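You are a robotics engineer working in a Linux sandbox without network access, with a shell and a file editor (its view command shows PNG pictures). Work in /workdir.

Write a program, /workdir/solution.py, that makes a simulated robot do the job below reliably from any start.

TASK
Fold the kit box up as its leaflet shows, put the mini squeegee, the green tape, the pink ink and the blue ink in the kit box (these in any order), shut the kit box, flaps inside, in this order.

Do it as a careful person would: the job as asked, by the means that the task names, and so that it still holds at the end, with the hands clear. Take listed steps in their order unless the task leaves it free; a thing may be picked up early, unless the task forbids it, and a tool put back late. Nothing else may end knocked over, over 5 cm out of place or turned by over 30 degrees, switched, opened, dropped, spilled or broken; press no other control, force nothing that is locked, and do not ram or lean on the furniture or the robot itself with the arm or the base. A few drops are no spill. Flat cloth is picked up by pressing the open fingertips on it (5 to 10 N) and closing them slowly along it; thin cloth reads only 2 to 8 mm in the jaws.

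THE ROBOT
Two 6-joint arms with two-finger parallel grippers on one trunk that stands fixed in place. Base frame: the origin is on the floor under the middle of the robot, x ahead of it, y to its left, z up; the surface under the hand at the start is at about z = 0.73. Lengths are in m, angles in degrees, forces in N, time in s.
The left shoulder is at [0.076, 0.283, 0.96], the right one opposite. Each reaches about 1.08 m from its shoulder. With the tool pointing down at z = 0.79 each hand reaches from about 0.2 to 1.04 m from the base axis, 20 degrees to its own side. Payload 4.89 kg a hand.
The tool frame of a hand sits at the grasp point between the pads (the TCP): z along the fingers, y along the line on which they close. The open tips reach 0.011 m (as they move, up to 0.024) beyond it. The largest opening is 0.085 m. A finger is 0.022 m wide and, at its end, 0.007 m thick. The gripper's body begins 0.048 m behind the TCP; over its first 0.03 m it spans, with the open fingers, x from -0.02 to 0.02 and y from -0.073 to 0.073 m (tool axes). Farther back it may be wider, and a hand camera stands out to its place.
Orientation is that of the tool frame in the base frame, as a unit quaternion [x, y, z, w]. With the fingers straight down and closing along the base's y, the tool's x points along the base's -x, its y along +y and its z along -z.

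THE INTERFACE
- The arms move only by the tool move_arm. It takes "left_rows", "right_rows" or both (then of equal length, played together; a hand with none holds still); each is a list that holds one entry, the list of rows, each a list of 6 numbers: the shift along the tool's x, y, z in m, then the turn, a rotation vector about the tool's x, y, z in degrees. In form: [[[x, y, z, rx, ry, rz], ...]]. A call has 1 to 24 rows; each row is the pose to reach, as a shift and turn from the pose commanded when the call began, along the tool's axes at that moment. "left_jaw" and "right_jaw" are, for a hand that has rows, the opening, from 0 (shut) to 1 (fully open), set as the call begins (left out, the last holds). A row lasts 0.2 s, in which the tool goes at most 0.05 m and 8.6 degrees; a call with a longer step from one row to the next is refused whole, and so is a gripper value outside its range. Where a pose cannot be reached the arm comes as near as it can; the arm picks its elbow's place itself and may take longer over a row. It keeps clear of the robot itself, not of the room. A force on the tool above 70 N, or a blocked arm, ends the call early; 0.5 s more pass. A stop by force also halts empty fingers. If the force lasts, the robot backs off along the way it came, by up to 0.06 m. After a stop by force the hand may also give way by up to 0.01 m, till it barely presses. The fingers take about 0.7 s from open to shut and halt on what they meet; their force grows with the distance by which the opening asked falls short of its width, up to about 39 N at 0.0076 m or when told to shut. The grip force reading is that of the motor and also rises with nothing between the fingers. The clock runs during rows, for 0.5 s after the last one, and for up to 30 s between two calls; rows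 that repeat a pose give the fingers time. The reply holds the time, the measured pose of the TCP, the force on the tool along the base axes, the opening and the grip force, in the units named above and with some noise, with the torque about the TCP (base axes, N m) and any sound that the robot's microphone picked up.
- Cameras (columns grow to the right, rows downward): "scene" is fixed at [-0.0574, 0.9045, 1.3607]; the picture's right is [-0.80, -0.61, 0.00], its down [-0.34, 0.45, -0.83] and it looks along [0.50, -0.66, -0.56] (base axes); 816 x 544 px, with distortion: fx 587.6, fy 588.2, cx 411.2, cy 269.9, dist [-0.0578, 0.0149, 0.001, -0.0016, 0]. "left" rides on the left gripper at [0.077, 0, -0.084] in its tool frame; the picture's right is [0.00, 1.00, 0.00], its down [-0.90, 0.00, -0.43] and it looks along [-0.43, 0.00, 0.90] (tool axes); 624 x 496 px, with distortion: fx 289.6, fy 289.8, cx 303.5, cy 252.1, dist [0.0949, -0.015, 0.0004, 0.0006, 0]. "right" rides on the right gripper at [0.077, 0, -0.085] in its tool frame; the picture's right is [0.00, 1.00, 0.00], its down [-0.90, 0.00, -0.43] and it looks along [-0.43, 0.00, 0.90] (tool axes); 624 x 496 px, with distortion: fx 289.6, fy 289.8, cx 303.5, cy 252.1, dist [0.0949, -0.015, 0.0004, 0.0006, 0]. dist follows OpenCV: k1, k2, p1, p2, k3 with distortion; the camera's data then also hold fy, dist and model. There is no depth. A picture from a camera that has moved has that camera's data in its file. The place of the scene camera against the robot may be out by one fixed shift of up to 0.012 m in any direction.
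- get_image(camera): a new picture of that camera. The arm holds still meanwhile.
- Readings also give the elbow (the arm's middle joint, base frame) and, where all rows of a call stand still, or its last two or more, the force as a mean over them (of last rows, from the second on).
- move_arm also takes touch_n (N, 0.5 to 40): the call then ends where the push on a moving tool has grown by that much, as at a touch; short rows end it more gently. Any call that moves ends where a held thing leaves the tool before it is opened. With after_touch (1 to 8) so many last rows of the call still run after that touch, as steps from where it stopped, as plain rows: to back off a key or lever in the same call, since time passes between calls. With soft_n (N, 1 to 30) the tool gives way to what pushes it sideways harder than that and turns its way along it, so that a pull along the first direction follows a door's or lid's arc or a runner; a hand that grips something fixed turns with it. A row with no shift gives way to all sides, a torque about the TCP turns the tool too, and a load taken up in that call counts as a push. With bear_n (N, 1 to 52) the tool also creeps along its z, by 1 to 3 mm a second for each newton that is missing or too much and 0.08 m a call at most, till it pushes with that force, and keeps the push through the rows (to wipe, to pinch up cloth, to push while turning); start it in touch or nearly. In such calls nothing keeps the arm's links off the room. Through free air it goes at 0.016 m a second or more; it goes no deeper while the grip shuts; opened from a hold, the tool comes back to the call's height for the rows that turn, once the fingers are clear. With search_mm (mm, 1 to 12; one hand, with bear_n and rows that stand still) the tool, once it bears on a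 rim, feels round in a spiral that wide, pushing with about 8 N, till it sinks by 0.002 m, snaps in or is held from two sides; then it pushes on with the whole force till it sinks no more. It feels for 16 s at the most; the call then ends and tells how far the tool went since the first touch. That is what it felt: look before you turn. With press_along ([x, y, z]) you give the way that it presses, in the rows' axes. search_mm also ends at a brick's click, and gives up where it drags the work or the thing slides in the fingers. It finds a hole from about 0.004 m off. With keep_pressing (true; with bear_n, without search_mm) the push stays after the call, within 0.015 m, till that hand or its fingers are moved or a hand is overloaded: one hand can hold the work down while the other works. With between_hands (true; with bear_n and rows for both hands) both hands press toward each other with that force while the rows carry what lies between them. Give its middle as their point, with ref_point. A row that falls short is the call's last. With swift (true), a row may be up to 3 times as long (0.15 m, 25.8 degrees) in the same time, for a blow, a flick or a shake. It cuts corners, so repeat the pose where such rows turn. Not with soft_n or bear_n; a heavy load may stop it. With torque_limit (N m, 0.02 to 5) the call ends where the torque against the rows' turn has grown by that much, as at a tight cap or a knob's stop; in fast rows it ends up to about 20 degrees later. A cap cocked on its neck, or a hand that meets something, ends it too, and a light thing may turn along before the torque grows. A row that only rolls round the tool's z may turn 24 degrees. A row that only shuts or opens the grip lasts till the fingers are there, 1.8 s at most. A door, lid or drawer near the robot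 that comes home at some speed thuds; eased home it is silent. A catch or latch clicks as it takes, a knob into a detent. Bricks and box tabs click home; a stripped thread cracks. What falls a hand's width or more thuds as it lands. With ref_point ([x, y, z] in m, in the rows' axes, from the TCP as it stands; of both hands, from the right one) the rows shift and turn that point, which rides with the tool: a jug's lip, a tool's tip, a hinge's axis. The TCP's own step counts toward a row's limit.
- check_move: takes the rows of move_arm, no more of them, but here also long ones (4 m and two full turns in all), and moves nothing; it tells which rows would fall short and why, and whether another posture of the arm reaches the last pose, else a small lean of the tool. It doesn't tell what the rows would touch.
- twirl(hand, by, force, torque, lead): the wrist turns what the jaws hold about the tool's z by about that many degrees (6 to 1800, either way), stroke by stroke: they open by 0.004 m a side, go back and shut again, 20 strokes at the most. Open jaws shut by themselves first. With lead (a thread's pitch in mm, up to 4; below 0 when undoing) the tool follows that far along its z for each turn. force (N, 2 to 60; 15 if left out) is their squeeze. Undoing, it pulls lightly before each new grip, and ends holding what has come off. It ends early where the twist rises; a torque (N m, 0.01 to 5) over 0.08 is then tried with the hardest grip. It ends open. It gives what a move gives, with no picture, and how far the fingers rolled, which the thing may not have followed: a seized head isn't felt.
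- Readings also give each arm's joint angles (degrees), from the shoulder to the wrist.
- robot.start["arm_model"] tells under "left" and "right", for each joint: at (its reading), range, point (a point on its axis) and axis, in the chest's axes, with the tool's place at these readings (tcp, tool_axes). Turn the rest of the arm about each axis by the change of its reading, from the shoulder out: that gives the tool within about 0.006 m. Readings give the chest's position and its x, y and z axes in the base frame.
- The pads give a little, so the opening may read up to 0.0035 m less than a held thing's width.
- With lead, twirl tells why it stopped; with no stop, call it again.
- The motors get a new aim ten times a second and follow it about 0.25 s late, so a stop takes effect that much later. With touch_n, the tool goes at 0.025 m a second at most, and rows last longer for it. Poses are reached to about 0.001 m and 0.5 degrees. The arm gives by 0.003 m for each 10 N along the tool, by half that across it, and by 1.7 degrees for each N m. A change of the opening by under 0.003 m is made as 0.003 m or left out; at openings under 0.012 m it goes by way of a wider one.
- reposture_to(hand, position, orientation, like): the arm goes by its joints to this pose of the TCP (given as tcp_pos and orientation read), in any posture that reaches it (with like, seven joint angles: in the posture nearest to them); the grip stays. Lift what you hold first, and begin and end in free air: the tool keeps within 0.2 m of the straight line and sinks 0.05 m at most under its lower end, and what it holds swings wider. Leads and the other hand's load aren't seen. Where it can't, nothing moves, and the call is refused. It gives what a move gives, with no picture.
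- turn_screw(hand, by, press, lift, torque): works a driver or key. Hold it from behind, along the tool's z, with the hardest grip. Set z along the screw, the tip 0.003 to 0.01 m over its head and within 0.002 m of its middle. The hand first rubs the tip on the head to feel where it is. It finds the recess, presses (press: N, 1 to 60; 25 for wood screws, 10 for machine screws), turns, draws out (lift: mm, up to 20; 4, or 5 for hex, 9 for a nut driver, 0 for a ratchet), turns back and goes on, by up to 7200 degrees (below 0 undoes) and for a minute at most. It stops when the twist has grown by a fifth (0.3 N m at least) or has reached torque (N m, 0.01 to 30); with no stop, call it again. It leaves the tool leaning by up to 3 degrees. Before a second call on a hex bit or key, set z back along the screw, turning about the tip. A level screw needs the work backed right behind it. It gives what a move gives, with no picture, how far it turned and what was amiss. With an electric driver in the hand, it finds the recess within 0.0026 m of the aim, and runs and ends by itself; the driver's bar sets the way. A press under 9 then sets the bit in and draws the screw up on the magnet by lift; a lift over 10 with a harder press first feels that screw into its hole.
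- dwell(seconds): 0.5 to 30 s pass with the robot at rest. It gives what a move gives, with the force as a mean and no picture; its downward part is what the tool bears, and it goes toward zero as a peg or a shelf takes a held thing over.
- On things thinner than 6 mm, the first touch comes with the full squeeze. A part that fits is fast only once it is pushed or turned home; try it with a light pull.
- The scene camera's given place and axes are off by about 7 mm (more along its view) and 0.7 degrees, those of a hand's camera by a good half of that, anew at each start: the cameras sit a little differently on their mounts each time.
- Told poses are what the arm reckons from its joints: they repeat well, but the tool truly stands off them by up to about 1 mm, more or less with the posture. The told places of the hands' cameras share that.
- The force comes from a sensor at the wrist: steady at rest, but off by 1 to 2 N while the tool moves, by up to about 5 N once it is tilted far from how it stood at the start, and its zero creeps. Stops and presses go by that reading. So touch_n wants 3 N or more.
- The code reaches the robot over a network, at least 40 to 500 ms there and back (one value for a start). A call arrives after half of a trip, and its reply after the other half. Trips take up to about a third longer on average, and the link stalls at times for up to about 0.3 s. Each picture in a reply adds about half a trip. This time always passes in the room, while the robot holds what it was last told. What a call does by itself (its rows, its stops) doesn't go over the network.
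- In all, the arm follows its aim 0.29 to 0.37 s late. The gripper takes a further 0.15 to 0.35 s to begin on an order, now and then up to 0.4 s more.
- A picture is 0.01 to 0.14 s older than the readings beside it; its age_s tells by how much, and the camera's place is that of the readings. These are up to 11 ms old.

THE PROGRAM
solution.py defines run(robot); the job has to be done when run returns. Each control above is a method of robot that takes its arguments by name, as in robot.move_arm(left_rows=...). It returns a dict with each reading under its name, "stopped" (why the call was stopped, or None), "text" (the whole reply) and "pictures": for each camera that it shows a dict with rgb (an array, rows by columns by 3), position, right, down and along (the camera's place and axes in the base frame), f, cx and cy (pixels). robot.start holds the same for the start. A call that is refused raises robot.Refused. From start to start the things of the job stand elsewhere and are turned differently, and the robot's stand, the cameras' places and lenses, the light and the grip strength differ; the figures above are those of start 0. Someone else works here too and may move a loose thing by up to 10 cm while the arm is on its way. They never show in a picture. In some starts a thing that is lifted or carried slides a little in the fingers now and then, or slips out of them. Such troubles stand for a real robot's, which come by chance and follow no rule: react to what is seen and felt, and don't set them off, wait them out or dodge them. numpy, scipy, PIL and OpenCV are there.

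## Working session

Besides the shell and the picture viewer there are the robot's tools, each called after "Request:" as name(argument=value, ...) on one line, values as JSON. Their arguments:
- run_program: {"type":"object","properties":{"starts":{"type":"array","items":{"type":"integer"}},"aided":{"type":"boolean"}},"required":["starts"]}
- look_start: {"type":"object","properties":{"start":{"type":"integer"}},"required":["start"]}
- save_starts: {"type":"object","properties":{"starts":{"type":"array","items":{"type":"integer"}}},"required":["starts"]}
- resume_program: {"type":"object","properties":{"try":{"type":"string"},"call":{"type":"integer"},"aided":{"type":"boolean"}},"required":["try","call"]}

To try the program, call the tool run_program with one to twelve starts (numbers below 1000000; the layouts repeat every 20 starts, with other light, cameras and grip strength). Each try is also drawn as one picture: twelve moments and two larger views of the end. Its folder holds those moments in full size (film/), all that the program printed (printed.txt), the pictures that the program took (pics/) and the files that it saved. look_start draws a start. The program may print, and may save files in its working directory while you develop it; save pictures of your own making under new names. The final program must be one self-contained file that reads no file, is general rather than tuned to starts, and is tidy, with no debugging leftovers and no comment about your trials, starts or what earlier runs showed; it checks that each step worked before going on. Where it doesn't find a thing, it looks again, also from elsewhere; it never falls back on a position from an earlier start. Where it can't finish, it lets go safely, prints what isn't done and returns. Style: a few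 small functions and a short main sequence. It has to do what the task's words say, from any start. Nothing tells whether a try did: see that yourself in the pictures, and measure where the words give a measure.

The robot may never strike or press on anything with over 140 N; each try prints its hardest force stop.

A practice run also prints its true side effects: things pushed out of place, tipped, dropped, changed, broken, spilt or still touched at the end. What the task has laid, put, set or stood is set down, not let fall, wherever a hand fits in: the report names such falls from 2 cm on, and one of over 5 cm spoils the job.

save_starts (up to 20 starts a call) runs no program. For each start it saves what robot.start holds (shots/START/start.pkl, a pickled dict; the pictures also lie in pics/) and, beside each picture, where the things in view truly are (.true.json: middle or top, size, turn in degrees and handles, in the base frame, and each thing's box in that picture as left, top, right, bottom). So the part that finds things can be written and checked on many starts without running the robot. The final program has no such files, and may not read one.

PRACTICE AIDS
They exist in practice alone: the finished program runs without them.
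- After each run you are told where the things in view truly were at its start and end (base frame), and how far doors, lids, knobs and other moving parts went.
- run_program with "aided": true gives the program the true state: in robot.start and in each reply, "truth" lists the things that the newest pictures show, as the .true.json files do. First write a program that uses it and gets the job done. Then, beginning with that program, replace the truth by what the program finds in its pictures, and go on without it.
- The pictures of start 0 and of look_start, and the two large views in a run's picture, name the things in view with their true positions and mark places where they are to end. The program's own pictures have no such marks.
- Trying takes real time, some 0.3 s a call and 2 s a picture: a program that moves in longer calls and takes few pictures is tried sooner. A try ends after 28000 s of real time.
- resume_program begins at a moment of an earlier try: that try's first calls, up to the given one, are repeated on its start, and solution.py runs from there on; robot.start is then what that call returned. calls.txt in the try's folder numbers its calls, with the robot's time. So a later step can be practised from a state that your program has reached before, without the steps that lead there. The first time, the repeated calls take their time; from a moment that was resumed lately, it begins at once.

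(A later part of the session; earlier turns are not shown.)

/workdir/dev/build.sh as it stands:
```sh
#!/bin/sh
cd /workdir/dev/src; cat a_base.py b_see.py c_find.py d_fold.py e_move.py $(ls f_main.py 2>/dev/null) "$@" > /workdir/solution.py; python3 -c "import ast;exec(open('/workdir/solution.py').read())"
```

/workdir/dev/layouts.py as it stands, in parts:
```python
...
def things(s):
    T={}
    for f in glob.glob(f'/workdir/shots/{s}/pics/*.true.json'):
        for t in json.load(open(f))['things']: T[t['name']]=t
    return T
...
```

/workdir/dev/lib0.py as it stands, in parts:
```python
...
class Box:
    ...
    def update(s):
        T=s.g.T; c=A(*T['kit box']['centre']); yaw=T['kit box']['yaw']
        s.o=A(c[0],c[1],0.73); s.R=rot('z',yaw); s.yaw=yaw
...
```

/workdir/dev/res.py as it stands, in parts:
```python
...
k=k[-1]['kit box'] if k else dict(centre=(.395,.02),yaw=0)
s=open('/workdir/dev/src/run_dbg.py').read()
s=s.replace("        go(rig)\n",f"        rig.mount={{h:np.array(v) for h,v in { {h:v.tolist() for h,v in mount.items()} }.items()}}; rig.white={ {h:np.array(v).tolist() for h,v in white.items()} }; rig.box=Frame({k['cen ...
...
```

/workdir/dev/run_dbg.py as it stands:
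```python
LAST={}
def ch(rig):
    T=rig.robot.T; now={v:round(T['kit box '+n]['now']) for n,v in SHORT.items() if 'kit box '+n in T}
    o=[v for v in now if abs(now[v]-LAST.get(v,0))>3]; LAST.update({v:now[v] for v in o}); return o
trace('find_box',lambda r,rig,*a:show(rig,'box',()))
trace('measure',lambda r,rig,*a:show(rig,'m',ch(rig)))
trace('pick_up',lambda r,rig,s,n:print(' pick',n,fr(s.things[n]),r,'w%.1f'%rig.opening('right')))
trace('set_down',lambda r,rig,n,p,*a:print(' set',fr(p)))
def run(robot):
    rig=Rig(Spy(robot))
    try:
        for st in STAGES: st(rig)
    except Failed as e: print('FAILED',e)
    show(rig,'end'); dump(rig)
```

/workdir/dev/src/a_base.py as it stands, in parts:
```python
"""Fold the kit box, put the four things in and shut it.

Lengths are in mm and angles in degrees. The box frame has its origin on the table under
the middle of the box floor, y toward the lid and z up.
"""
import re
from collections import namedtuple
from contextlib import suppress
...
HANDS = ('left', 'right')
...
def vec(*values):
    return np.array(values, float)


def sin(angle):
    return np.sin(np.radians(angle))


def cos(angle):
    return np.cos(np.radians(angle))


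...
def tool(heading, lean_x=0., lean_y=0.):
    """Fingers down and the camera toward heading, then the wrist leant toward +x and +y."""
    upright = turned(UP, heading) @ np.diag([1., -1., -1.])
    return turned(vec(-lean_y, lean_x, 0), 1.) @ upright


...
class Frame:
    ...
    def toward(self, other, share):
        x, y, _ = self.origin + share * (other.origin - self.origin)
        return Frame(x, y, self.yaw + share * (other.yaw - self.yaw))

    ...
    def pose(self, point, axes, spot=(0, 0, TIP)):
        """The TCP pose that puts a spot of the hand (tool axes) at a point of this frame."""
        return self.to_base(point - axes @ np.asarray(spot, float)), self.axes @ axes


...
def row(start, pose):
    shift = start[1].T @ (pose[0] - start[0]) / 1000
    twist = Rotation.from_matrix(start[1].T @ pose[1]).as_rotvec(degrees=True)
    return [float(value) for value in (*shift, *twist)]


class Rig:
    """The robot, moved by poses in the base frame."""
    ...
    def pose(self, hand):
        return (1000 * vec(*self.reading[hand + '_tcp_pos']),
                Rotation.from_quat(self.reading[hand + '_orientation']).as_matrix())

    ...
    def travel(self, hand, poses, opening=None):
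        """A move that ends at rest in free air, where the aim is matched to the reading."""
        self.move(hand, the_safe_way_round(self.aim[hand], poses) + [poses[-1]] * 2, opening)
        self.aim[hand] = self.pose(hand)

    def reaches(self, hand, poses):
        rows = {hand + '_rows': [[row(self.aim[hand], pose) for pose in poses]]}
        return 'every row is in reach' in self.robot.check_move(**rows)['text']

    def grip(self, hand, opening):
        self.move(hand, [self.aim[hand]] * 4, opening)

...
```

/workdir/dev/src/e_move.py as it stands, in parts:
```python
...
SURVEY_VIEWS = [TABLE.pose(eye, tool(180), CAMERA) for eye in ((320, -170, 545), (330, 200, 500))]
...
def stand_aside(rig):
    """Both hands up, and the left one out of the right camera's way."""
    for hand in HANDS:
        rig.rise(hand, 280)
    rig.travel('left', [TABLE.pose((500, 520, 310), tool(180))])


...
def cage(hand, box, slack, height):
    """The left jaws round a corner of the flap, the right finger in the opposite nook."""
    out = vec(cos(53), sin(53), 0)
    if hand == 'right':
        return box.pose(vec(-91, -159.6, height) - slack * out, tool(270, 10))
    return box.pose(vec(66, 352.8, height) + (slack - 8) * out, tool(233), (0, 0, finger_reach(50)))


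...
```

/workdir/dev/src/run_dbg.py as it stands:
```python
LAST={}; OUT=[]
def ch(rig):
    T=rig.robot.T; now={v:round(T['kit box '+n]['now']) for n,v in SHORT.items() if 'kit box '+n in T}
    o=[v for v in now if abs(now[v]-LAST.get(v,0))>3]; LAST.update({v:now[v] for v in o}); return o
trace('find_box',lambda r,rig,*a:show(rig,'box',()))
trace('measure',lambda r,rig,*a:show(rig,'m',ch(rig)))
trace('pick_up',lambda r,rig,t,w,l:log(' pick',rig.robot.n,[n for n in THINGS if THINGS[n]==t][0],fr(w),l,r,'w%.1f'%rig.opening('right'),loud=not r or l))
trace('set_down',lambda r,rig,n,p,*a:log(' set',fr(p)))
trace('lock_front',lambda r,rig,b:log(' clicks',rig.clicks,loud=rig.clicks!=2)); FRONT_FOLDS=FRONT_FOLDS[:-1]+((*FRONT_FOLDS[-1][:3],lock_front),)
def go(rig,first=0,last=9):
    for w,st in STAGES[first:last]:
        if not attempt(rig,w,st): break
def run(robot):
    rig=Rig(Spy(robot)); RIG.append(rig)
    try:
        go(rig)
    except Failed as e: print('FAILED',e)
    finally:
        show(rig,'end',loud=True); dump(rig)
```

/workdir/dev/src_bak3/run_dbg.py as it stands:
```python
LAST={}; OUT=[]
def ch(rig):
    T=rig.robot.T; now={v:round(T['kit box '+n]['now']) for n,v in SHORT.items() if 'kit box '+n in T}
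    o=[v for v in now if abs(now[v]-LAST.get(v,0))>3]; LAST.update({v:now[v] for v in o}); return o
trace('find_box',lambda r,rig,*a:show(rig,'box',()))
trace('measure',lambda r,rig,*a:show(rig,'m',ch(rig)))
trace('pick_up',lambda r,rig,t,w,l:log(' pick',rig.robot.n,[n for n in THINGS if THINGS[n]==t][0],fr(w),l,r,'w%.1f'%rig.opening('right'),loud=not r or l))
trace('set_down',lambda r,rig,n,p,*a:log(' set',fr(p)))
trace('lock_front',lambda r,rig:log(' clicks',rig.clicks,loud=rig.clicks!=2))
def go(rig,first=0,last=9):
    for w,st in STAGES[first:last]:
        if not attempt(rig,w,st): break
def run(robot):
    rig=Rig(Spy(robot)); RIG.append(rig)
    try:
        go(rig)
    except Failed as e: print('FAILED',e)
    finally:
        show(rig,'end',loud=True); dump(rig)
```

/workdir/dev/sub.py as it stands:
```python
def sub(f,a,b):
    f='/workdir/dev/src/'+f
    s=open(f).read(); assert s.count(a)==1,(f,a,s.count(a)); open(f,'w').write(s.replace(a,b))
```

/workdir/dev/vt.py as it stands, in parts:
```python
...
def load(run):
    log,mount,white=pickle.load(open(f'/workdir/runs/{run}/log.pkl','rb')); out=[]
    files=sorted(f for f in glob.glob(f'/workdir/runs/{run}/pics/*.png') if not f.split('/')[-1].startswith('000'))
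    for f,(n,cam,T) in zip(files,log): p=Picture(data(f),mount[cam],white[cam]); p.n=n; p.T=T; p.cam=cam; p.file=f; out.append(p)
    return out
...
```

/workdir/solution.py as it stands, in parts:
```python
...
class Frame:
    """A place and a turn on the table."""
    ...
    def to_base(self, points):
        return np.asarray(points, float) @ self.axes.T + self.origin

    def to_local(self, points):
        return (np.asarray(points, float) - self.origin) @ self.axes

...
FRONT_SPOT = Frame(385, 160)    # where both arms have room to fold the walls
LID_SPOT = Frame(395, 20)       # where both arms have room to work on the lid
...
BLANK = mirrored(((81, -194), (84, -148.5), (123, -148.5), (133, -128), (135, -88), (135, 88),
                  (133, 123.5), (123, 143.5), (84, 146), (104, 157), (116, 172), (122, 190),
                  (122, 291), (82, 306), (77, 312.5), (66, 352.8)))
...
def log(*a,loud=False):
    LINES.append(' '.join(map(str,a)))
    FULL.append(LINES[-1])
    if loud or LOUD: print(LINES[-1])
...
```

View /tmp/layouts.png

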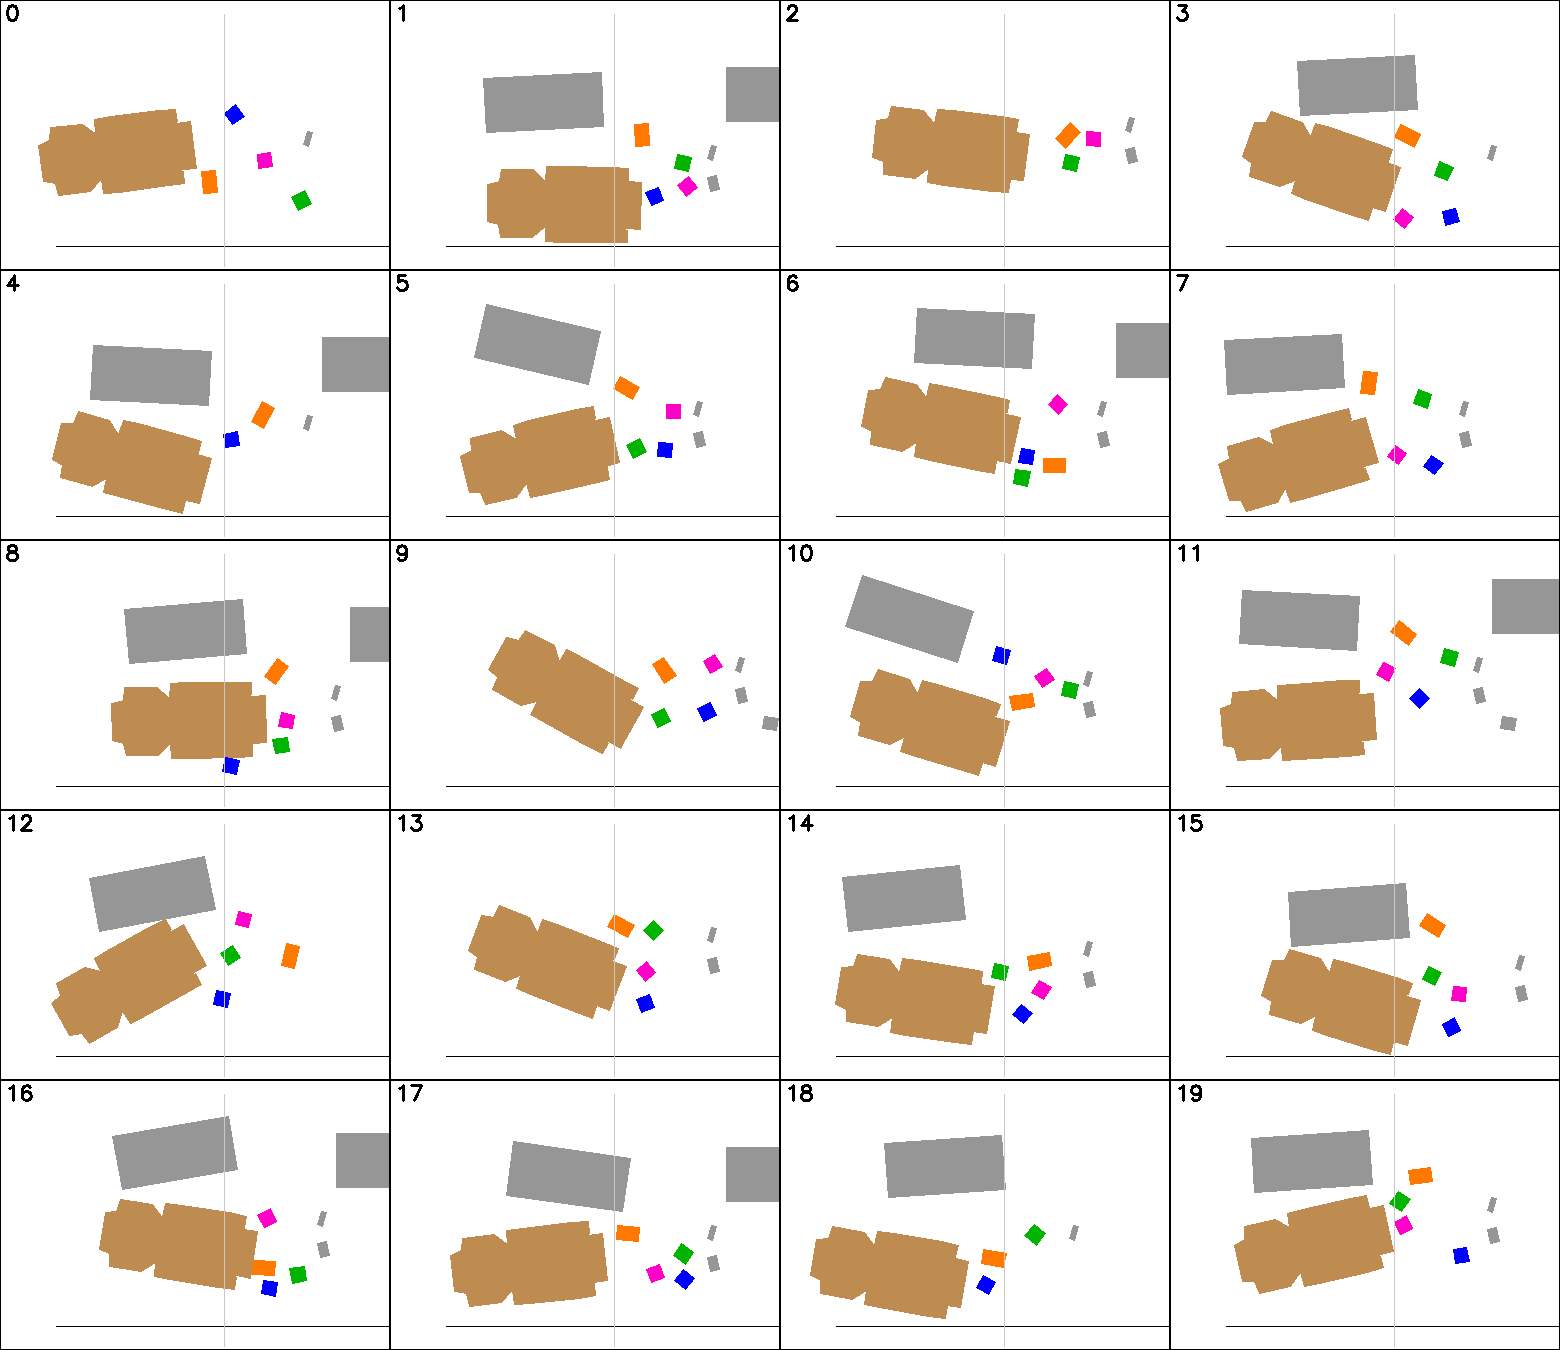

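```bash
cd /workdir/dev; ./build.sh; cat > margins.py <<'E'
import json,glob,numpy as np,pickle,re
exec(open('/workdir/solution.py').read())
from layouts import things
def leaf(s):
    T=things(s)
    if 'box leaflet' in T: return T['box leaflet']
    for f in glob.glob('/workdir/runs/0[6-8]*/log.pkl'):
        if int(re.search(r'start(\d+)',f).group(1))%20==s:
            for n,c,T in pickle.load(open(f,'rb'))[0]:
                if 'box leaflet' in T: return T['box leaflet']
for s in range(20):
    k=things(s)['kit box']; b=Frame(1000*k['centre'][0],1000*k['centre'][1],k['yaw']); l=leaf(s)
    L=Frame(1000*l['centre'][0],1000*l['centre'][1],l['yaw']); sz=500*np.array(l['size'][:2])
    def d(p): q=np.abs(L.to_local(p)[:2])-sz; return np.linalg.norm(np.maximum(q,0))+min(q.max(),0)
    out=[]
    for side in (1,-1):
        n=b.to_base((-91*side,-159.6,0)); c=b.to_base((66*side,352.8,0))
        out.append(f"nook({n[0]:.0f},{n[1]:.0f}) d{d(n):.0f} corner({c[0]:.0f},{c[1]:.0f}) d{d(c):.0f}")
    P=b.to_base(BLANK)
    print(s,f"box({b.origin[0]:.0f},{b.origin[1]:.0f},{b.yaw:.0f}) minx{P[:,0].min():.0f} gap{min(map(d,P)):.0f} | side finger d{min(d(FRONT_SPOT.to_base((150,0,0))),d(LID_SPOT.to_base((140,215,0)))):.0f} |",' || '.join(out))
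print(l)
E
python3 margins.py
```

```text
0 box(509,303,7) minx352 gap31 | side finger d150 | nook(438,133) d245 corner(532,661) d258 || nook(619,156) d66 corner(400,645) d352
1 box(319,99,-1) minx182 gap133 | side finger d52 | nook(225,-59) d384 corner(391,451) d185 || nook(407,-62) d214 corner(259,453) d316
2 box(511,113,-7) minx363 gap34 | side finger d155 | nook(401,-34) d346 corner(620,455) d196 || nook(582,-57) d175 corner(488,471) d281
3 box(437,188,-19) minx270 gap24 | side finger d108 | nook(299,67) d352 corner(614,500) d167 || nook(471,7) d183 corner(489,543) d256
4 box(347,256,-15) minx185 gap55 | side finger d35 | nook(218,125) d350 corner(502,580) d134 || nook(394,78) d172 corner(375,614) d253
5 box(399,189,13) minx215 gap85 | side finger d121 | nook(346,13) d306 corner(384,548) d355 || nook(524,54) d125 corner(255,518) d474
6 box(483,152,-12) minx326 gap78 | side finger d177 | nook(361,15) d343 corner(621,483) d192 || nook(539,-23) d164 corner(492,511) d298
7 box(388,268,16) minx191 gap77 | side finger d90 | nook(345,89) d297 corner(354,625) d254 || nook(519,140) d115 corner(227,589) d379
8 box(406,47,1) minx269 gap87 | side finger d83 | nook(318,-114) d330 corner(466,401) d157 || nook(500,-111) d149 corner(334,399) d283Traceback (most recent call last):
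  File "/workdir/dev/margins.py", line 13, in <module>
    L=Frame(1000*l['centre'][0],1000*l['centre'][1],l['yaw']); sz=500*np.array(l['size'][:2])
                 ~^^^^^^^^^^
TypeError: 'NoneType' object is not subscriptable
```

```bash
cd /workdir/dev; sed -i "s#'/workdir/runs/0\[6-8\]\*/log.pkl'#'/workdir/runs/0[5-8]*/log.pkl'#; s#^    L=Frame#    if l is None: l=dict(centre=(2,0),yaw=0,size=(.4,.2))\n    L=Frame#" margins.py; python3 margins.py | tail -12
```

```text
9 box(474,107,-29) minx294 gap1097 | side finger d1266 | nook(317,12) d1483 corner(703,384) d1133 || nook(476,-77) d1324 corner(587,448) d1262
10 box(380,193,-17) minx215 gap95 | side finger d77 | nook(246,67) d378 corner(546,511) d168 || nook(420,14) d245 corner(420,550) d300
11 box(406,263,4) minx264 gap110 | side finger d123 | nook(326,97) d332 corner(447,620) d241 || nook(508,110) d150 corner(316,610) d368
12 box(472,274,29) minx224 gap7 | side finger d119 | nook(470,90) d210 corner(359,615) d308 || nook(629,179) d37 corner(243,551) d387
13 box(484,168,-21) minx314 gap64 | side finger d201 | nook(342,52) d380 corner(672,474) d126 || nook(512,-14) d203 corner(549,521) d253
14 box(366,242,-9) minx215 gap88 | side finger d114 | nook(251,99) d411 corner(486,580) d132 || nook(431,70) d239 corner(356,601) d264
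15 box(347,116,-17) minx182 gap16 | side finger d38 | nook(213,-10) d376 corner(513,434) d86 || nook(387,-63) d206 corner(387,473) d207
16 box(456,87,-9) minx305 gap36 | side finger d143 | nook(341,-56) d385 corner(576,425) d102 || nook(521,-85) d212 corner(446,446) d227
17 box(396,226,6) minx244 gap57 | side finger d70 | nook(322,58) d267 corner(425,584) d292 || nook(503,77) d90 corner(293,570) d391
18 box(354,333,-10) minx201 gap125 | side finger d107 | nook(237,192) d408 corner(480,669) d297 || nook(416,160) d231 corner(350,692) d395
19 box(475,211,13) minx291 gap41 | side finger d131 | nook(422,35) d259 corner(460,570) d202 || nook(600,76) d78 corner(331,540) d320
{'name': 'box leaflet', 'centre': [0.759, 0.294, 0.863], 'size': [0.42, 0.193, 0.265], 'yaw': -86.0, 'tilt': 0, 'foot_top_z': [0.73, 0.995], 'box': [73, 247, 477, 514]}
```

```bash
cd /workdir/dev; cat > /tmp/run.py <<'E'
def run(robot):
    rig=Rig(robot); stand_aside(rig); rig.travel('right',[SURVEY_VIEWS[0]])
    g=np.random.default_rng(1); n=0; bad=0
    while n<150:
        yaw=g.uniform(-30,30); c=Frame(g.uniform(305,460),g.uniform(130,430),yaw); b=Frame(*c.to_base((0,-79,0))[:2],yaw)
        if b.to_base(BLANK)[:,0].min()<180: continue
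        n+=1
        r=[rig.reaches(h,[cage(h,b,9,290),cage(h,b,9,60),cage(h,b,9,0)]+[cage(h,b.toward(FRONT_SPOT,s),0,0) for s in (.3,.6,1)]) for h in HANDS]
        if not all(r): bad+=1; print(b.origin[:2].round(),round(yaw),r,[cage(h,b,9,0)[0][:2].round() for h in HANDS])
    print(bad,n)
E
./build.sh /tmp/run.py; python3 - <<'E'
from layouts import things
for s in range(20):
    T=things(s); k=T['kit box']; i=T.get('letter i block')
    if i:
        import numpy as np
        a=np.radians(k['yaw']); c=np.array(k['centre'][:2])*1000+79*np.array([-np.sin(a),np.cos(a)])
        print(s,i['centre'][:2],(c-1000*np.array(i['centre'][:2])).round(),k['yaw'],end=' | ')
E
```

```text
0 [0.555, -0.3] [-56. 681.] 7.0 | 1 [0.505, -0.35] [-185.  528.] -1.0 | 2 [0.605, -0.45] [-84. 641.] -7.0 | 3 [0.505, -0.35] [-42. 613.] -19.0 | 4 [0.505, -0.3] [-138.  632.] -15.0 | 5 [0.555, -0.3] [-174.  566.] 13.0 | 6 [0.555, -0.35] [-56. 579.] -12.0 | 7 [0.555, -0.25] [-189.  594.] 16.0 | 8 [0.505, -0.4] [-100.  526.] 1.0 | 9 [0.605, -0.45] [-93. 626.] -29.0 | 10 [0.555, -0.3] [-152.  569.] -17.0 | 11 [0.605, -0.3] [-205.  642.] 4.0 | 13 [0.605, -0.35] [-93. 592.] -21.0 | 14 [0.555, -0.3] [-177.  620.] -9.0 | 15 [0.505, -0.45] [-135.  642.] -17.0 | 16 [0.555, -0.35] [-87. 515.] -9.0 | 17 [0.505, -0.35] [-117.  655.] 6.0 | 18 [0.505, -0.25] [-137.  661.] -10.0 | 19 [0.605, -0.35] [-148.  638.] 13.0 | 
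```

Request:
run_program(starts=[1], aided=true)

```text
start 1: the program ran to its end; ended at 90 s after 304 calls; force stops 0; side effects: none; picture: runs/084_start1/film.png
truly, at the start (base frame, m): kit box middle [0.319, 0.099, 0.731], turned -1.0 degrees; mini squeegee middle [0.568, -0.101, 0.739], turned 3.0 degrees; kit box inside top [0.319, 0.101, 0.733], turned -1.0 degrees; green tape middle [0.467, -0.246, 0.739], turned -12.0 degrees; pink ink middle [0.384, -0.263, 0.744], turned -50.0 degrees; blue ink middle [0.348, -0.146, 0.744], turned -158.0 degrees; box leaflet middle [0.683, 0.251, 0.863], turned -87.0 degrees; letter i block middle [0.505, -0.35, 0.742], turned -110.0 degrees; type leaflet middle [0.714, -0.61, 0.863], turned -90.0 degrees; kit box right side middle [0.43, 0.097, 0.731], turned to 0.0 degrees (shut 90.0, open 0.0); kit box right back ear middle [0.431, 0.213, 0.731], turned to 0.0 degrees (shut 90.0, open 0.0); letter p block middle [0.395, -0.355, 0.742], turned -78.0 degrees; kit box right front ear middle [0.428, -0.02, 0.731], turned to -0.0 degrees (shut 90.0, open 0.0); kit box right lid wing middle [0.423, 0.327, 0.731], turned to 0.0 degrees (shut 90.0, open 0.0); kit box back wall middle [0.321, 0.215, 0.731], turned to -0.0 degrees (shut 90.0, open 0.0); kit box front wall middle [0.317, -0.017, 0.731], turned to -0.0 degrees (shut 90.0, open 0.0)
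truly, at the end (base frame, m): kit box middle [0.319, 0.099, 0.731], turned -1.0 degrees; mini squeegee middle [0.568, -0.101, 0.739], turned 3.0 degrees; kit box inside top [0.319, 0.101, 0.733], turned -1.0 degrees; green tape middle [0.467, -0.246, 0.739], turned -12.0 degrees; pink ink middle [0.384, -0.263, 0.744], turned -50.0 degrees; blue ink middle [0.348, -0.146, 0.744], turned -158.0 degrees; kit box lid flap middle [0.324, 0.431, 0.731], turned to 0.0 degrees (shut 90.0, open 0.0); kit box right lid wing middle [0.423, 0.327, 0.731], turned to 0.0 degrees (shut 90.0, open 0.0); box leaflet middle [0.683, 0.251, 0.863], turned -87.0 degrees; kit box lid middle [0.322, 0.325, 0.731], turned to 0.0 degrees (shut 90.0, open 0.0)
truly, parts that move: kit box right side turns from 90 (shut) to 0 (open) degrees: 0 at the start, 0 to 0 on the way, 0 at the end; kit box right back ear turns from 90 (shut) to 0 (open) degrees: 0 at the start, 0 to 0 on the way, 0 at the end; kit box right front ear turns from 90 (shut) to 0 (open) degrees: -0 at the start, -0 to -0 on the way, -0 at the end; kit box right lid wing turns from 90 (shut) to 0 (open) degrees: 0 at the start, 0 to 0 on the way, 0 at the end; kit box back wall turns from 90 (shut) to 0 (open) degrees: -0 at the start, -0 to -0 on the way, -0 at the end; kit box front wall turns from 90 (shut) to 0 (open) degrees: -0 at the start, -0 to -0 on the way, -0 at the end; kit box lid flap turns from 90 (shut) to 0 (open) degrees: 0 at the start, 0 to 0 on the way, 0 at the end; kit box lid turns from 90 (shut) to 0 (open) degrees: 0 at the start, 0 to 0 on the way, 0 at the end
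[322. 172.] -3 [True, False] [array([406., 522.]), array([222.,  10.])]
[362. 347.] -13 [True, False] [array([508., 676.]), array([234., 206.])]
[369. 315.] -26 [True, False] [array([586., 603.]), array([213., 206.])]
[372. 336.] -29 [True, False] [array([599., 615.]), array([211., 234.])]
[371. 172.] -24 [True, False] [array([574., 469.]), array([220.,  56.])]
[338. 226.] -11 [True, False] [array([472., 560.]), array([215.,  80.])]
[356.  99.] -21 [True, False] [array([544., 406.]), array([211., -24.])]
[346. 193.] -17 [True, False] [array([513., 512.]), array([209.,  61.])]
[354. 168.] -20 [True, False] [array([535., 479.]), array([211.,  42.])]
[354. 171.] -18 [True, False] [array([528., 486.]), array([215.,  41.])]
[346. 213.] -14 [True, False] [array([498., 540.]), array([215.,  75.])]
[354. 315.] -24 [True, False] [array([558., 611.]), array([202., 199.])]
[359.  84.] -17 [True, False] [array([526., 403.]), array([222., -49.])]
[333.  85.] -8 [True, False] [array([448., 426.]), array([219., -67.])]
[338. 268.] -8 [True, False] [array([455., 608.]), array([223., 116.])]
15 150
```

```bash
cd /workdir/dev; cat > /tmp/run.py <<'E'
def run(robot):
    rig=Rig(robot); stand_aside(rig); rig.travel('right',[SURVEY_VIEWS[0]])
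    h='right'
    for b in (Frame(347,256,-15),Frame(347,116,-17),Frame(322,172,-3),Frame(362,347,-13),Frame(372,336,-29),Frame(346,193,-17),Frame(333,85,-8),Frame(354,315,-24)):
        print(b.origin[:2],b.yaw,cage(h,b,9,0)[0][:2].round())
        for lean in (10,20,30):
            out = vec(cos(53), sin(53), 0)
            P=[b.pose(vec(-91, -159.6, z) - 9 * out, tool(270, lean)) for z in (290,60,0)]
            t=robot.check_move(right_rows=[[row(rig.aim[h],p) for p in P]])['text']
            print('  ',lean,re.sub(r'no clear posture.*?\)','',t)[:170])
E
./build.sh /tmp/run.py; grep -m3 -A8 "slide_blank" ../runs/083_start64/full.txt | head -12 | cut -c1-150
```

```text
69 slide_blank R*[-97. -167.8 61.3] F[1 -1 0] w0
70 feel_table R*[-96.4 -167.  4.9] F[1 -1 1] w0
71 feel_table R*[-96.2 -167.1 0.8] F[0 -3 11] w0
72 slide_blank L*[66. 353.3 57.3] F[0 0 0] w50 R[-96.2 -167.1 0.8] F[-1 -3 11] w0
73 feel_table L*[66.6 353.5 1.3] F[0 0 0] w50 R[-96.3 -167.  0.8] F[-1 -3 11] w0
74 feel_table L*[66.7 353.7 -2.8] F[-1 0 8] w51 R[-96.2 -167.  0.8] F[-1 -2 11] w0
75 slide_blank L*[61.2 345.9 -1.8] F[0 0 0] w50 R*[-90.6 -158.8 1.4] F[0 -1 1] w0
76 slide_blank L*[32.6 266.8 0.1] F[1 2 6] w50 R*[ 12.2 -259.3 3.6] F[-1 3 7] w0
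77 slide_blank L*[35.6 274.1 -0.3] F[-1 0 6] w50 R*[ 10.5 -267.2 3.5] F[3 2 7] w0
78 rise L*[36.6 273.7 278.3] F[0 0 0] w50 R[ 10.6 -267.3 3.5] F[3 2 8] w0
79 rise R*[ 9.9 -269.4 277.9] F[1 0 1] w0
80 stand_aside L*[81.2 293.3 309.5] F[0 0 -1] w50
```

Request:
run_program(starts=[1], aided=true)

```text
start 1: the program ran to its end; ended at 16 s after 28 calls; force stops 0; side effects: none; picture: runs/085_start1/film.png
truly, at the start (base frame, m): kit box middle [0.319, 0.099, 0.731], turned -1.0 degrees; mini squeegee middle [0.568, -0.101, 0.739], turned 3.0 degrees; kit box inside top [0.319, 0.101, 0.733], turned -1.0 degrees; green tape middle [0.467, -0.246, 0.739], turned -12.0 degrees; pink ink middle [0.384, -0.263, 0.744], turned -50.0 degrees; blue ink middle [0.348, -0.146, 0.744], turned -158.0 degrees; box leaflet middle [0.683, 0.251, 0.863], turned -87.0 degrees; letter i block middle [0.505, -0.35, 0.742], turned -110.0 degrees; type leaflet middle [0.714, -0.61, 0.863], turned -90.0 degrees; kit box right side middle [0.43, 0.097, 0.731], turned to 0.0 degrees (shut 90.0, open 0.0); kit box right back ear middle [0.431, 0.213, 0.731], turned to 0.0 degrees (shut 90.0, open 0.0); letter p block middle [0.395, -0.355, 0.742], turned -78.0 degrees; kit box right front ear middle [0.428, -0.02, 0.731], turned to -0.0 degrees (shut 90.0, open 0.0); kit box right lid wing middle [0.423, 0.327, 0.731], turned to 0.0 degrees (shut 90.0, open 0.0); kit box back wall middle [0.321, 0.215, 0.731], turned to -0.0 degrees (shut 90.0, open 0.0); kit box front wall middle [0.317, -0.017, 0.731], turned to -0.0 degrees (shut 90.0, open 0.0)
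truly, at the end (base frame, m): kit box middle [0.319, 0.099, 0.731], turned -1.0 degrees; mini squeegee middle [0.568, -0.101, 0.739], turned 3.0 degrees; kit box inside top [0.319, 0.101, 0.733], turned -1.0 degrees; green tape middle [0.467, -0.246, 0.739], turned -12.0 degrees; pink ink middle [0.384, -0.263, 0.744], turned -50.0 degrees; blue ink middle [0.348, -0.146, 0.744], turned -158.0 degrees; kit box lid flap middle [0.324, 0.431, 0.731], turned to 0.0 degrees (shut 90.0, open 0.0); kit box right lid wing middle [0.423, 0.327, 0.731], turned to 0.0 degrees (shut 90.0, open 0.0); box leaflet middle [0.683, 0.251, 0.863], turned -87.0 degrees; kit box lid middle [0.322, 0.325, 0.731], turned to 0.0 degrees (shut 90.0, open 0.0)
truly, parts that move: kit box right side turns from 90 (shut) to 0 (open) degrees: 0 at the start, 0 to 0 on the way, 0 at the end; kit box right back ear turns from 90 (shut) to 0 (open) degrees: 0 at the start, 0 to 0 on the way, 0 at the end; kit box right front ear turns from 90 (shut) to 0 (open) degrees: -0 at the start, -0 to -0 on the way, -0 at the end; kit box right lid wing turns from 90 (shut) to 0 (open) degrees: 0 at the start, 0 to 0 on the way, 0 at the end; kit box back wall turns from 90 (shut) to 0 (open) degrees: -0 at the start, -0 to -0 on the way, -0 at the end; kit box front wall turns from 90 (shut) to 0 (open) degrees: -0 at the start, -0 to -0 on the way, -0 at the end; kit box lid flap turns from 90 (shut) to 0 (open) degrees: 0 at the start, 0 to 0 on the way, 0 at the end; kit box lid turns from 90 (shut) to 0 (open) degrees: 0 at the start, 0 to 0 on the way, 0 at the end
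[347. 256.] -15 [215. 119.]
   10 right hand would fall short: row 3 (row 3: the arm would meet the robot's body; short by 0.048 m and 0.0 degrees; 
   20 every row is in reach
   30 every row is in reach
[347. 116.] -17 [210. -17.]
   10 right hand would fall short: row 3 (row 3: the arm would meet the robot's body; short by 0.051 m and 0.0 degrees; 
   20 right hand would fall short: row 3 (row 3: the arm would meet the robot's body; short by 0.041 m and 0.0 degrees; 
   30 every row is in reach
[322. 172.] -3 [221.  10.]
   10 right hand would fall short: row 3 (row 3: the arm would meet the robot's body; short by 0.005 m and 0.0 degrees; 
   20 every row is in reach
   30 every row is in reach
[362. 347.] -13 [235. 205.]
   10 right hand would fall short: row 2, 3 (row 2: the arm would meet the other arm; short by 0.177 m and 0.0 degrees; another posture of the arm reaches the last pose)
   20 every row is in reach
   30 every row is in reach
[372. 336.] -29 [210. 235.]
   10 right hand would fall short: row 1, 2, 3 (row 1: the arm would meet the other arm; short by 0.025 m and 3.0 degrees; 
   20 right hand would fall short: row 1, 2, 3 (row 1: the arm would meet the other arm; short by 0.016 m and 2.0 degrees; another posture of the arm reaches the last pose)
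   30 right hand would fall short: row 1, 2, 3 (row 1: the arm would meet the other arm; short by 0.006 m and 1.0 degrees; another posture of the arm reaches the last pose)
[346. 193.] -17 [209.  60.]
   10 right hand would fall short: row 3 (row 3: the arm would meet the robot's body; short by 0.051 m and 0.0 degrees; 
   20 right hand would fall short: row 3 (row 3: the arm would meet the robot's body; short by 0.043 m and 0.0 degrees; 
   30 every row is in reach
[333.  85.] -8 [218. -67.]
   10 right hand would fall short: row 3 (row 3: the arm would meet the robot's body; short by 0.041 m and 0.0 degrees; 
   20 every row is in reach
   30 every row is in reach
[354. 315.] -24 [202. 200.]
   10 right hand would fall short: row 1, 2, 3 (row 1: the arm would meet the other arm; short by 0.006 m and 1.0 degrees; 
   20 right hand would fall short: row 2, 3 (row 2: the arm would meet the other arm; short by 0.227 m and 0.0 degrees; 
   30 right hand would fall short: row 2, 3 (row 2: the arm would meet the other arm; short by 0.206 m and 0.0 degrees;
```

```bash
cd /workdir/dev; cat > /tmp/run.py <<'E'
def run(robot):
    rig=Rig(robot); stand_aside(rig); rig.travel('right',[SURVEY_VIEWS[0]],opening=0); rig.grip('left',50)
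    g=np.random.default_rng(2); n=0; bad=0; out = vec(cos(53), sin(53), 0)
    def chk(b,lean,both):
        R=lambda b,z:b.pose(vec(-91, -159.6, z) - 9 * out, tool(270, lean))
        S=[(b,290),(b,60),(b,0)]+[(b.toward(FRONT_SPOT,s),0) for s in (.3,.6,1)]
        rows=dict(right_rows=[[row(rig.aim['right'],R(*s)) for s in S]])
        if both: rows['left_rows']=[[row(rig.aim['left'],cage('left',f,9,z)) for f,z in S]]
        t=robot.check_move(**rows)['text']
        return 'ok' if 'short' not in t else ','.join(a[0]+b_+c[-9:] for a,b_,c in re.findall(r'(left|right) hand would.*?\(row (\d): ([^;]*)',t))
    while n<300:
        yaw=g.uniform(-30,30); c=Frame(g.uniform(300,465),g.uniform(60,440),yaw); b=Frame(*c.to_base((0,-79,0))[:2],yaw)
        if b.to_base(BLANK)[:,0].min()<178: continue
        n+=1
        r=chk(b,10,True)
        if r!='ok': bad+=1; print(b.origin[:2].round(),round(yaw),[cage(h,b,9,0)[0][:2].round() for h in HANDS],r,chk(b,20,True),chk(b,30,True))
    print(bad,n)
E
./build.sh /tmp/run.py
```

```text
(no output)
```

Request:
run_program(starts=[1], aided=true)

```text
start 1: the program ran to its end; ended at 96 s after 315 calls; force stops 0; side effects: none; picture: runs/086_start1/film.png
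truly, at the start (base frame, m): kit box middle [0.319, 0.099, 0.731], turned -1.0 degrees; mini squeegee middle [0.568, -0.101, 0.739], turned 3.0 degrees; kit box inside top [0.319, 0.101, 0.733], turned -1.0 degrees; green tape middle [0.467, -0.246, 0.739], turned -12.0 degrees; pink ink middle [0.384, -0.263, 0.744], turned -50.0 degrees; blue ink middle [0.348, -0.146, 0.744], turned -158.0 degrees; box leaflet middle [0.683, 0.251, 0.863], turned -87.0 degrees; letter i block middle [0.505, -0.35, 0.742], turned -110.0 degrees; type leaflet middle [0.714, -0.61, 0.863], turned -90.0 degrees; kit box right side middle [0.43, 0.097, 0.731], turned to 0.0 degrees (shut 90.0, open 0.0); kit box right back ear middle [0.431, 0.213, 0.731], turned to 0.0 degrees (shut 90.0, open 0.0); letter p block middle [0.395, -0.355, 0.742], turned -78.0 degrees; kit box right front ear middle [0.428, -0.02, 0.731], turned to -0.0 degrees (shut 90.0, open 0.0); kit box right lid wing middle [0.423, 0.327, 0.731], turned to 0.0 degrees (shut 90.0, open 0.0); kit box back wall middle [0.321, 0.215, 0.731], turned to -0.0 degrees (shut 90.0, open 0.0); kit box front wall middle [0.317, -0.017, 0.731], turned to -0.0 degrees (shut 90.0, open 0.0)
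truly, at the end (base frame, m): kit box middle [0.319, 0.099, 0.731], turned -1.0 degrees; mini squeegee middle [0.568, -0.101, 0.739], turned 3.0 degrees; kit box inside top [0.319, 0.101, 0.733], turned -1.0 degrees; green tape middle [0.467, -0.246, 0.739], turned -12.0 degrees; pink ink middle [0.384, -0.263, 0.744], turned -50.0 degrees; blue ink middle [0.348, -0.146, 0.744], turned -158.0 degrees; kit box lid flap middle [0.324, 0.431, 0.731], turned to 0.0 degrees (shut 90.0, open 0.0); kit box right lid wing middle [0.423, 0.327, 0.731], turned to 0.0 degrees (shut 90.0, open 0.0); box leaflet middle [0.683, 0.251, 0.863], turned -87.0 degrees; kit box lid middle [0.322, 0.325, 0.731], turned to 0.0 degrees (shut 90.0, open 0.0)
truly, parts that move: kit box right side turns from 90 (shut) to 0 (open) degrees: 0 at the start, 0 to 0 on the way, 0 at the end; kit box right back ear turns from 90 (shut) to 0 (open) degrees: 0 at the start, 0 to 0 on the way, 0 at the end; kit box right front ear turns from 90 (shut) to 0 (open) degrees: -0 at the start, -0 to -0 on the way, -0 at the end; kit box right lid wing turns from 90 (shut) to 0 (open) degrees: 0 at the start, 0 to 0 on the way, 0 at the end; kit box back wall turns from 90 (shut) to 0 (open) degrees: -0 at the start, -0 to -0 on the way, -0 at the end; kit box front wall turns from 90 (shut) to 0 (open) degrees: -0 at the start, -0 to -0 on the way, -0 at the end; kit box lid flap turns from 90 (shut) to 0 (open) degrees: 0 at the start, 0 to 0 on the way, 0 at the end; kit box lid turns from 90 (shut) to 0 (open) degrees: 0 at the start, 0 to 0 on the way, 0 at the end
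[432.  66.] 30 [array([314., 406.]), array([ 435., -124.])] l2ot's body l2ot's body l2ot's body
[409. 331.] -29 [array([639., 608.]), array([247., 230.])] l2other arm,r2other arm ok ok
[385. 361.] -30 [array([619., 635.]), array([222., 263.])] l2other arm,r1other arm l2other arm,r1other arm l2other arm,r1other arm
[416. 366.] -29 [array([645., 643.]), array([255., 264.])] l2other arm,r1other arm l2other arm,r2other arm ok
[377. 357.] -23 [array([576., 657.]), array([227., 239.])] l4other arm,r2other arm l4other arm,r2other arm ok
5 300
```

```bash
cd /workdir/dev; python3 - <<'E'
s=open('src/run_dbg.py').read()
s=s.replace("        go(rig)\n","        globals().update(FRONT_SPOT=Frame(425,160),LID_SPOT=Frame(435,20)); go(rig); print(rig.robot.T.get('box leaflet'))\n")
open('/tmp/run.py','w').write(s)
E
./build.sh dev_aided.py /tmp/run.py
```

```text
(no output)
```

Request:
run_program(starts=[24,35], aided=true)

```text
start 24: the program ran to its end; ended at 840 s after 403 calls; force stops 0; side effects: none; picture: runs/087_start24/film.png
truly, at the start (base frame, m): kit box middle [0.348, 0.256, 0.731], turned -15.0 degrees; mini squeegee middle [0.532, -0.14, 0.739], turned 151.0 degrees; kit box inside top [0.348, 0.257, 0.733], turned -15.0 degrees; green tape middle [0.368, -0.152, 0.739], turned -158.0 degrees; pink ink middle [0.325, -0.046, 0.744], turned -28.0 degrees; blue ink middle [0.443, -0.026, 0.744], turned 99.0 degrees; box leaflet middle [0.673, 0.261, 0.863], turned -93.0 degrees; kit box right back ear middle [0.483, 0.339, 0.731], turned to 0.0 degrees (shut 90.0, open 0.0); kit box right lid wing middle [0.503, 0.452, 0.731], turned to 0.0 degrees (shut 90.0, open 0.0); kit box right side middle [0.455, 0.228, 0.731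], turned to 0.0 degrees (shut 90.0, open 0.0); letter i block middle [0.505, -0.3, 0.742], turned -110.0 degrees; kit box back wall middle [0.377, 0.368, 0.731], turned to -0.0 degrees (shut 90.0, open 0.0); letter p block middle [0.395, -0.305, 0.742], turned -78.0 degrees; kit box lid middle [0.405, 0.474, 0.731], turned to 0.0 degrees (shut 90.0, open 0.0); kit box right front ear middle [0.425, 0.114, 0.731], turned to -0.0 degrees (shut 90.0, open 0.0); kit box lid flap middle [0.431, 0.577, 0.731], turned to 0.0 degrees (shut 90.0, open 0.0)
truly, at the end (base frame, m): kit box middle [0.438, 0.024, 0.731], turned 0.0 degrees; mini squeegee middle [0.461, 0.001, 0.742], turned -90.0 degrees; kit box inside top [0.438, 0.026, 0.733], turned 0.0 degrees; green tape middle [0.414, 0.072, 0.742], turned -130.0 degrees; pink ink middle [0.476, 0.071, 0.747], turned 1.0 degrees; blue ink middle [0.399, -0.001, 0.747], turned 129.0 degrees; kit box lid middle [0.438, 0.031, 0.777], turned to 94.1 degrees (shut 90.0, open 0.0); kit box wall top middle [0.437, -0.064, 0.78], turned to 85.8 degrees (shut 90.0, open 0.0); kit box left lid wing middle [0.356, 0.029, 0.758], turned to 91.5 degrees (shut 90.0, open 0.0); kit box back wall middle [0.438, 0.117, 0.756], turned to 87.5 degrees (shut 90.0, open 0.0); kit box left side middle [0.351, 0.025, 0.756], turned to 89.5 degrees (shut 90.0, open 0.0); kit box left back ear middle [0.379, 0.113, 0.756], turned to 89.4 degrees (shut 90.0, open 0.0); kit box right lid wing middle [0.52, 0.028, 0.758], turned to 90.3 degrees (shut 90.0, open 0.0); kit box right side middle [0.524, 0.024, 0.756], turned to 91.1 degrees (shut 90.0, open 0.0); kit box lid flap middle [0.437, -0.056, 0.755], turned to 85.2 degrees (shut 90.0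, open 0.0); kit box right back ear middle [0.497, 0.112, 0.755], turned to 89.5 degrees (shut 90.0, open 0.0)
truly, parts that move: kit box right back ear turns from 90 (shut) to 0 (open) degrees: 0 at the start, -14.3 to 162.4 on the way, 89.5 at the end; kit box right lid wing turns from 90 (shut) to 0 (open) degrees: 0 at the start, 0 to 159.2 on the way, 90.3 at the end; kit box right side turns from 90 (shut) to 0 (open) degrees: 0 at the start, 0 to 141.4 on the way, 91.1 at the end; kit box back wall turns from 90 (shut) to 0 (open) degrees: -0 at the start, -2.1 to 87.5 on the way, 87.5 at the end; kit box lid turns from 90 (shut) to 0 (open) degrees: 0 at the start, -1.4 to 94.2 on the way, 94.1 at the end; kit box right front ear turns from 90 (shut) to 0 (open) degrees: -0 at the start, -14.3 to 157.5 on the way, 89.6 at the end; kit box lid flap turns from 90 (shut) to 0 (open) degrees: 0 at the start, 0 to 106.4 on the way, 85.2 at the end; kit box left lid wing turns from 90 (shut) to 0 (open) degrees: 0 at the start, 0 to 156.8 on the way, 91.5 at the end
{'name': 'box leaflet', 'centre': [0.685, 0.263, 0.863], 'size': [0.42, 0.193, 0.265], 'yaw': -91.0, 'tilt': 0, 'foot_top_z': [0.73, 0.995]}
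#403 end F1 [437,23,-0.5] err(-1.2,-0.6) LS90 RS91 LFE90 RFE90 LBE89 RBE90 FW89 WT86 IW94 BW88 LID94 LW92 RW90 FL85

start 35: the program ran to its end; ended at 767 s after 383 calls; force stops 0; side effects: none; picture: runs/087_start35/film.png
truly, at the start (base frame, m): kit box middle [0.347, 0.116, 0.731], turned -17.0 degrees; mini squeegee middle [0.638, -0.138, 0.739], turned 57.0 degrees; kit box inside top [0.348, 0.117, 0.733], turned -17.0 degrees; green tape middle [0.457, -0.135, 0.739], turned 153.0 degrees; pink ink middle [0.393, -0.233, 0.744], turned 84.0 degrees; blue ink middle [0.274, -0.205, 0.744], turned -154.0 degrees; box leaflet middle [0.675, 0.162, 0.863], turned -86.0 degrees; letter i block middle [0.505, -0.45, 0.742], turned -110.0 degrees; kit box right side middle [0.453, 0.084, 0.731], turned to 0.0 degrees (shut 90.0, open 0.0); kit box right back ear middle [0.486, 0.195, 0.731], turned to 0.0 degrees (shut 90.0, open 0.0); letter p block middle [0.395, -0.455, 0.742], turned -78.0 degrees; kit box right front ear middle [0.42, -0.028, 0.731], turned to -0.0 degrees (shut 90.0, open 0.0); kit box right lid wing middle [0.509, 0.307, 0.731], turned to 0.0 degrees (shut 90.0, open 0.0); kit box back wall middle [0.38, 0.227, 0.731], turned to -0.0 degrees (shut 90.0, open 0.0); type leaflet middle [0.714, -0.71, 0.863], turned -90.0 degrees; kit box front wall middle [0.314, 0.005, 0.731], turned to -0.0 degrees (shut 90.0, open 0.0)
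truly, at the end (base frame, m): kit box middle [0.439, 0.026, 0.731], turned -1.0 degrees; mini squeegee middle [0.463, 0.002, 0.742], turned 90.0 degrees; kit box inside top [0.439, 0.028, 0.733], turned -1.0 degrees; green tape middle [0.416, 0.073, 0.742], turned -175.0 degrees; pink ink middle [0.479, 0.074, 0.747], turned 114.0 degrees; blue ink middle [0.399, 0.002, 0.747], turned -124.0 degrees; kit box lid middle [0.439, 0.034, 0.777], turned to 94.0 degrees (shut 90.0, open 0.0); kit box wall top middle [0.438, -0.062, 0.78], turned to 85.1 degrees (shut 90.0, open 0.0); kit box left lid wing middle [0.358, 0.032, 0.758], turned to 92.5 degrees (shut 90.0, open 0.0); kit box back wall middle [0.44, 0.119, 0.756], turned to 87.5 degrees (shut 90.0, open 0.0); kit box left side middle [0.353, 0.028, 0.756], turned to 91.2 degrees (shut 90.0, open 0.0); kit box right lid wing middle [0.521, 0.03, 0.758], turned to 90.2 degrees (shut 90.0, open 0.0); kit box left back ear middle [0.381, 0.116, 0.755], turned to 89.5 degrees (shut 90.0, open 0.0); kit box right side middle [0.525, 0.025, 0.756], turned to 90.8 degrees (shut 90.0, open 0.0); kit box right back ear middle [0.499, 0.114, 0.755], turned to 89.5 degrees (shut 90.0, open 0.0); kit box lid flap middle [0.438, -0.054, 0.755], turned to 85.3 degrees (shut 90.0, open 0.0)
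truly, parts that move: kit box right side turns from 90 (shut) to 0 (open) degrees: 0 at the start, 0 to 140.6 on the way, 90.8 at the end; kit box right back ear turns from 90 (shut) to 0 (open) degrees: 0 at the start, -12.7 to 163 on the way, 89.5 at the end; kit box right front ear turns from 90 (shut) to 0 (open) degrees: -0 at the start, -12.8 to 157.5 on the way, 89.6 at the end; kit box right lid wing turns from 90 (shut) to 0 (open) degrees: 0 at the start, 0 to 160 on the way, 90.2 at the end; kit box back wall turns from 90 (shut) to 0 (open) degrees: -0 at the start, -1.9 to 87.5 on the way, 87.5 at the end; kit box front wall turns from 90 (shut) to 0 (open) degrees: -0 at the start, -0.1 to 91.1 on the way, 89.4 at the end; kit box lid flap turns from 90 (shut) to 0 (open) degrees: 0 at the start, 0 to 106.7 on the way, 85.3 at the end; kit box lid turns from 90 (shut) to 0 (open) degrees: 0 at the start, -1.5 to 94 on the way, 94 at the end
 pick 294 green tape (460,-141,240) 0 False w68.5
{'name': 'box leaflet', 'centre': [0.687, 0.164, 0.863], 'size': [0.42, 0.193, 0.265], 'yaw': -86.0, 'tilt': 0, 'foot_top_z': [0.73, 0.995]}
#383 end F2 [439,26,-0.7] err(0.3,-0.1) LS91 RS91 LFE90 RFE90 LBE90 RBE90 FW89 WT85 IW94 BW88 LID94 LW92 RW90 FL85
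```

```bash
cd /workdir/dev; python3 - <<'E'
from sub import sub
sub('a_base.py','''"""Fold the kit box, put the four things in and shut it.

''','''"""Fold the kit box, put the four things in and shut it.

The hand cameras find the blank and the things. Whatever is in the way is put aside, and the
blank is slid to where both arms can work. One hand pins the card while the other bends each
panel past its place, as the creases spring back. A picture after each step shows if it worked.

''')
E
./build.sh; cp -r src src_bak4; md5sum ../solution.py; awk 'length>100' ../solution.py | wc -l; grep -n -i "truth\|debug\|open(\|start [0-9]\|trial" ../solution.py
```

```text
af9c11751750047599a27b8148da21fb  ../solution.py
0
```

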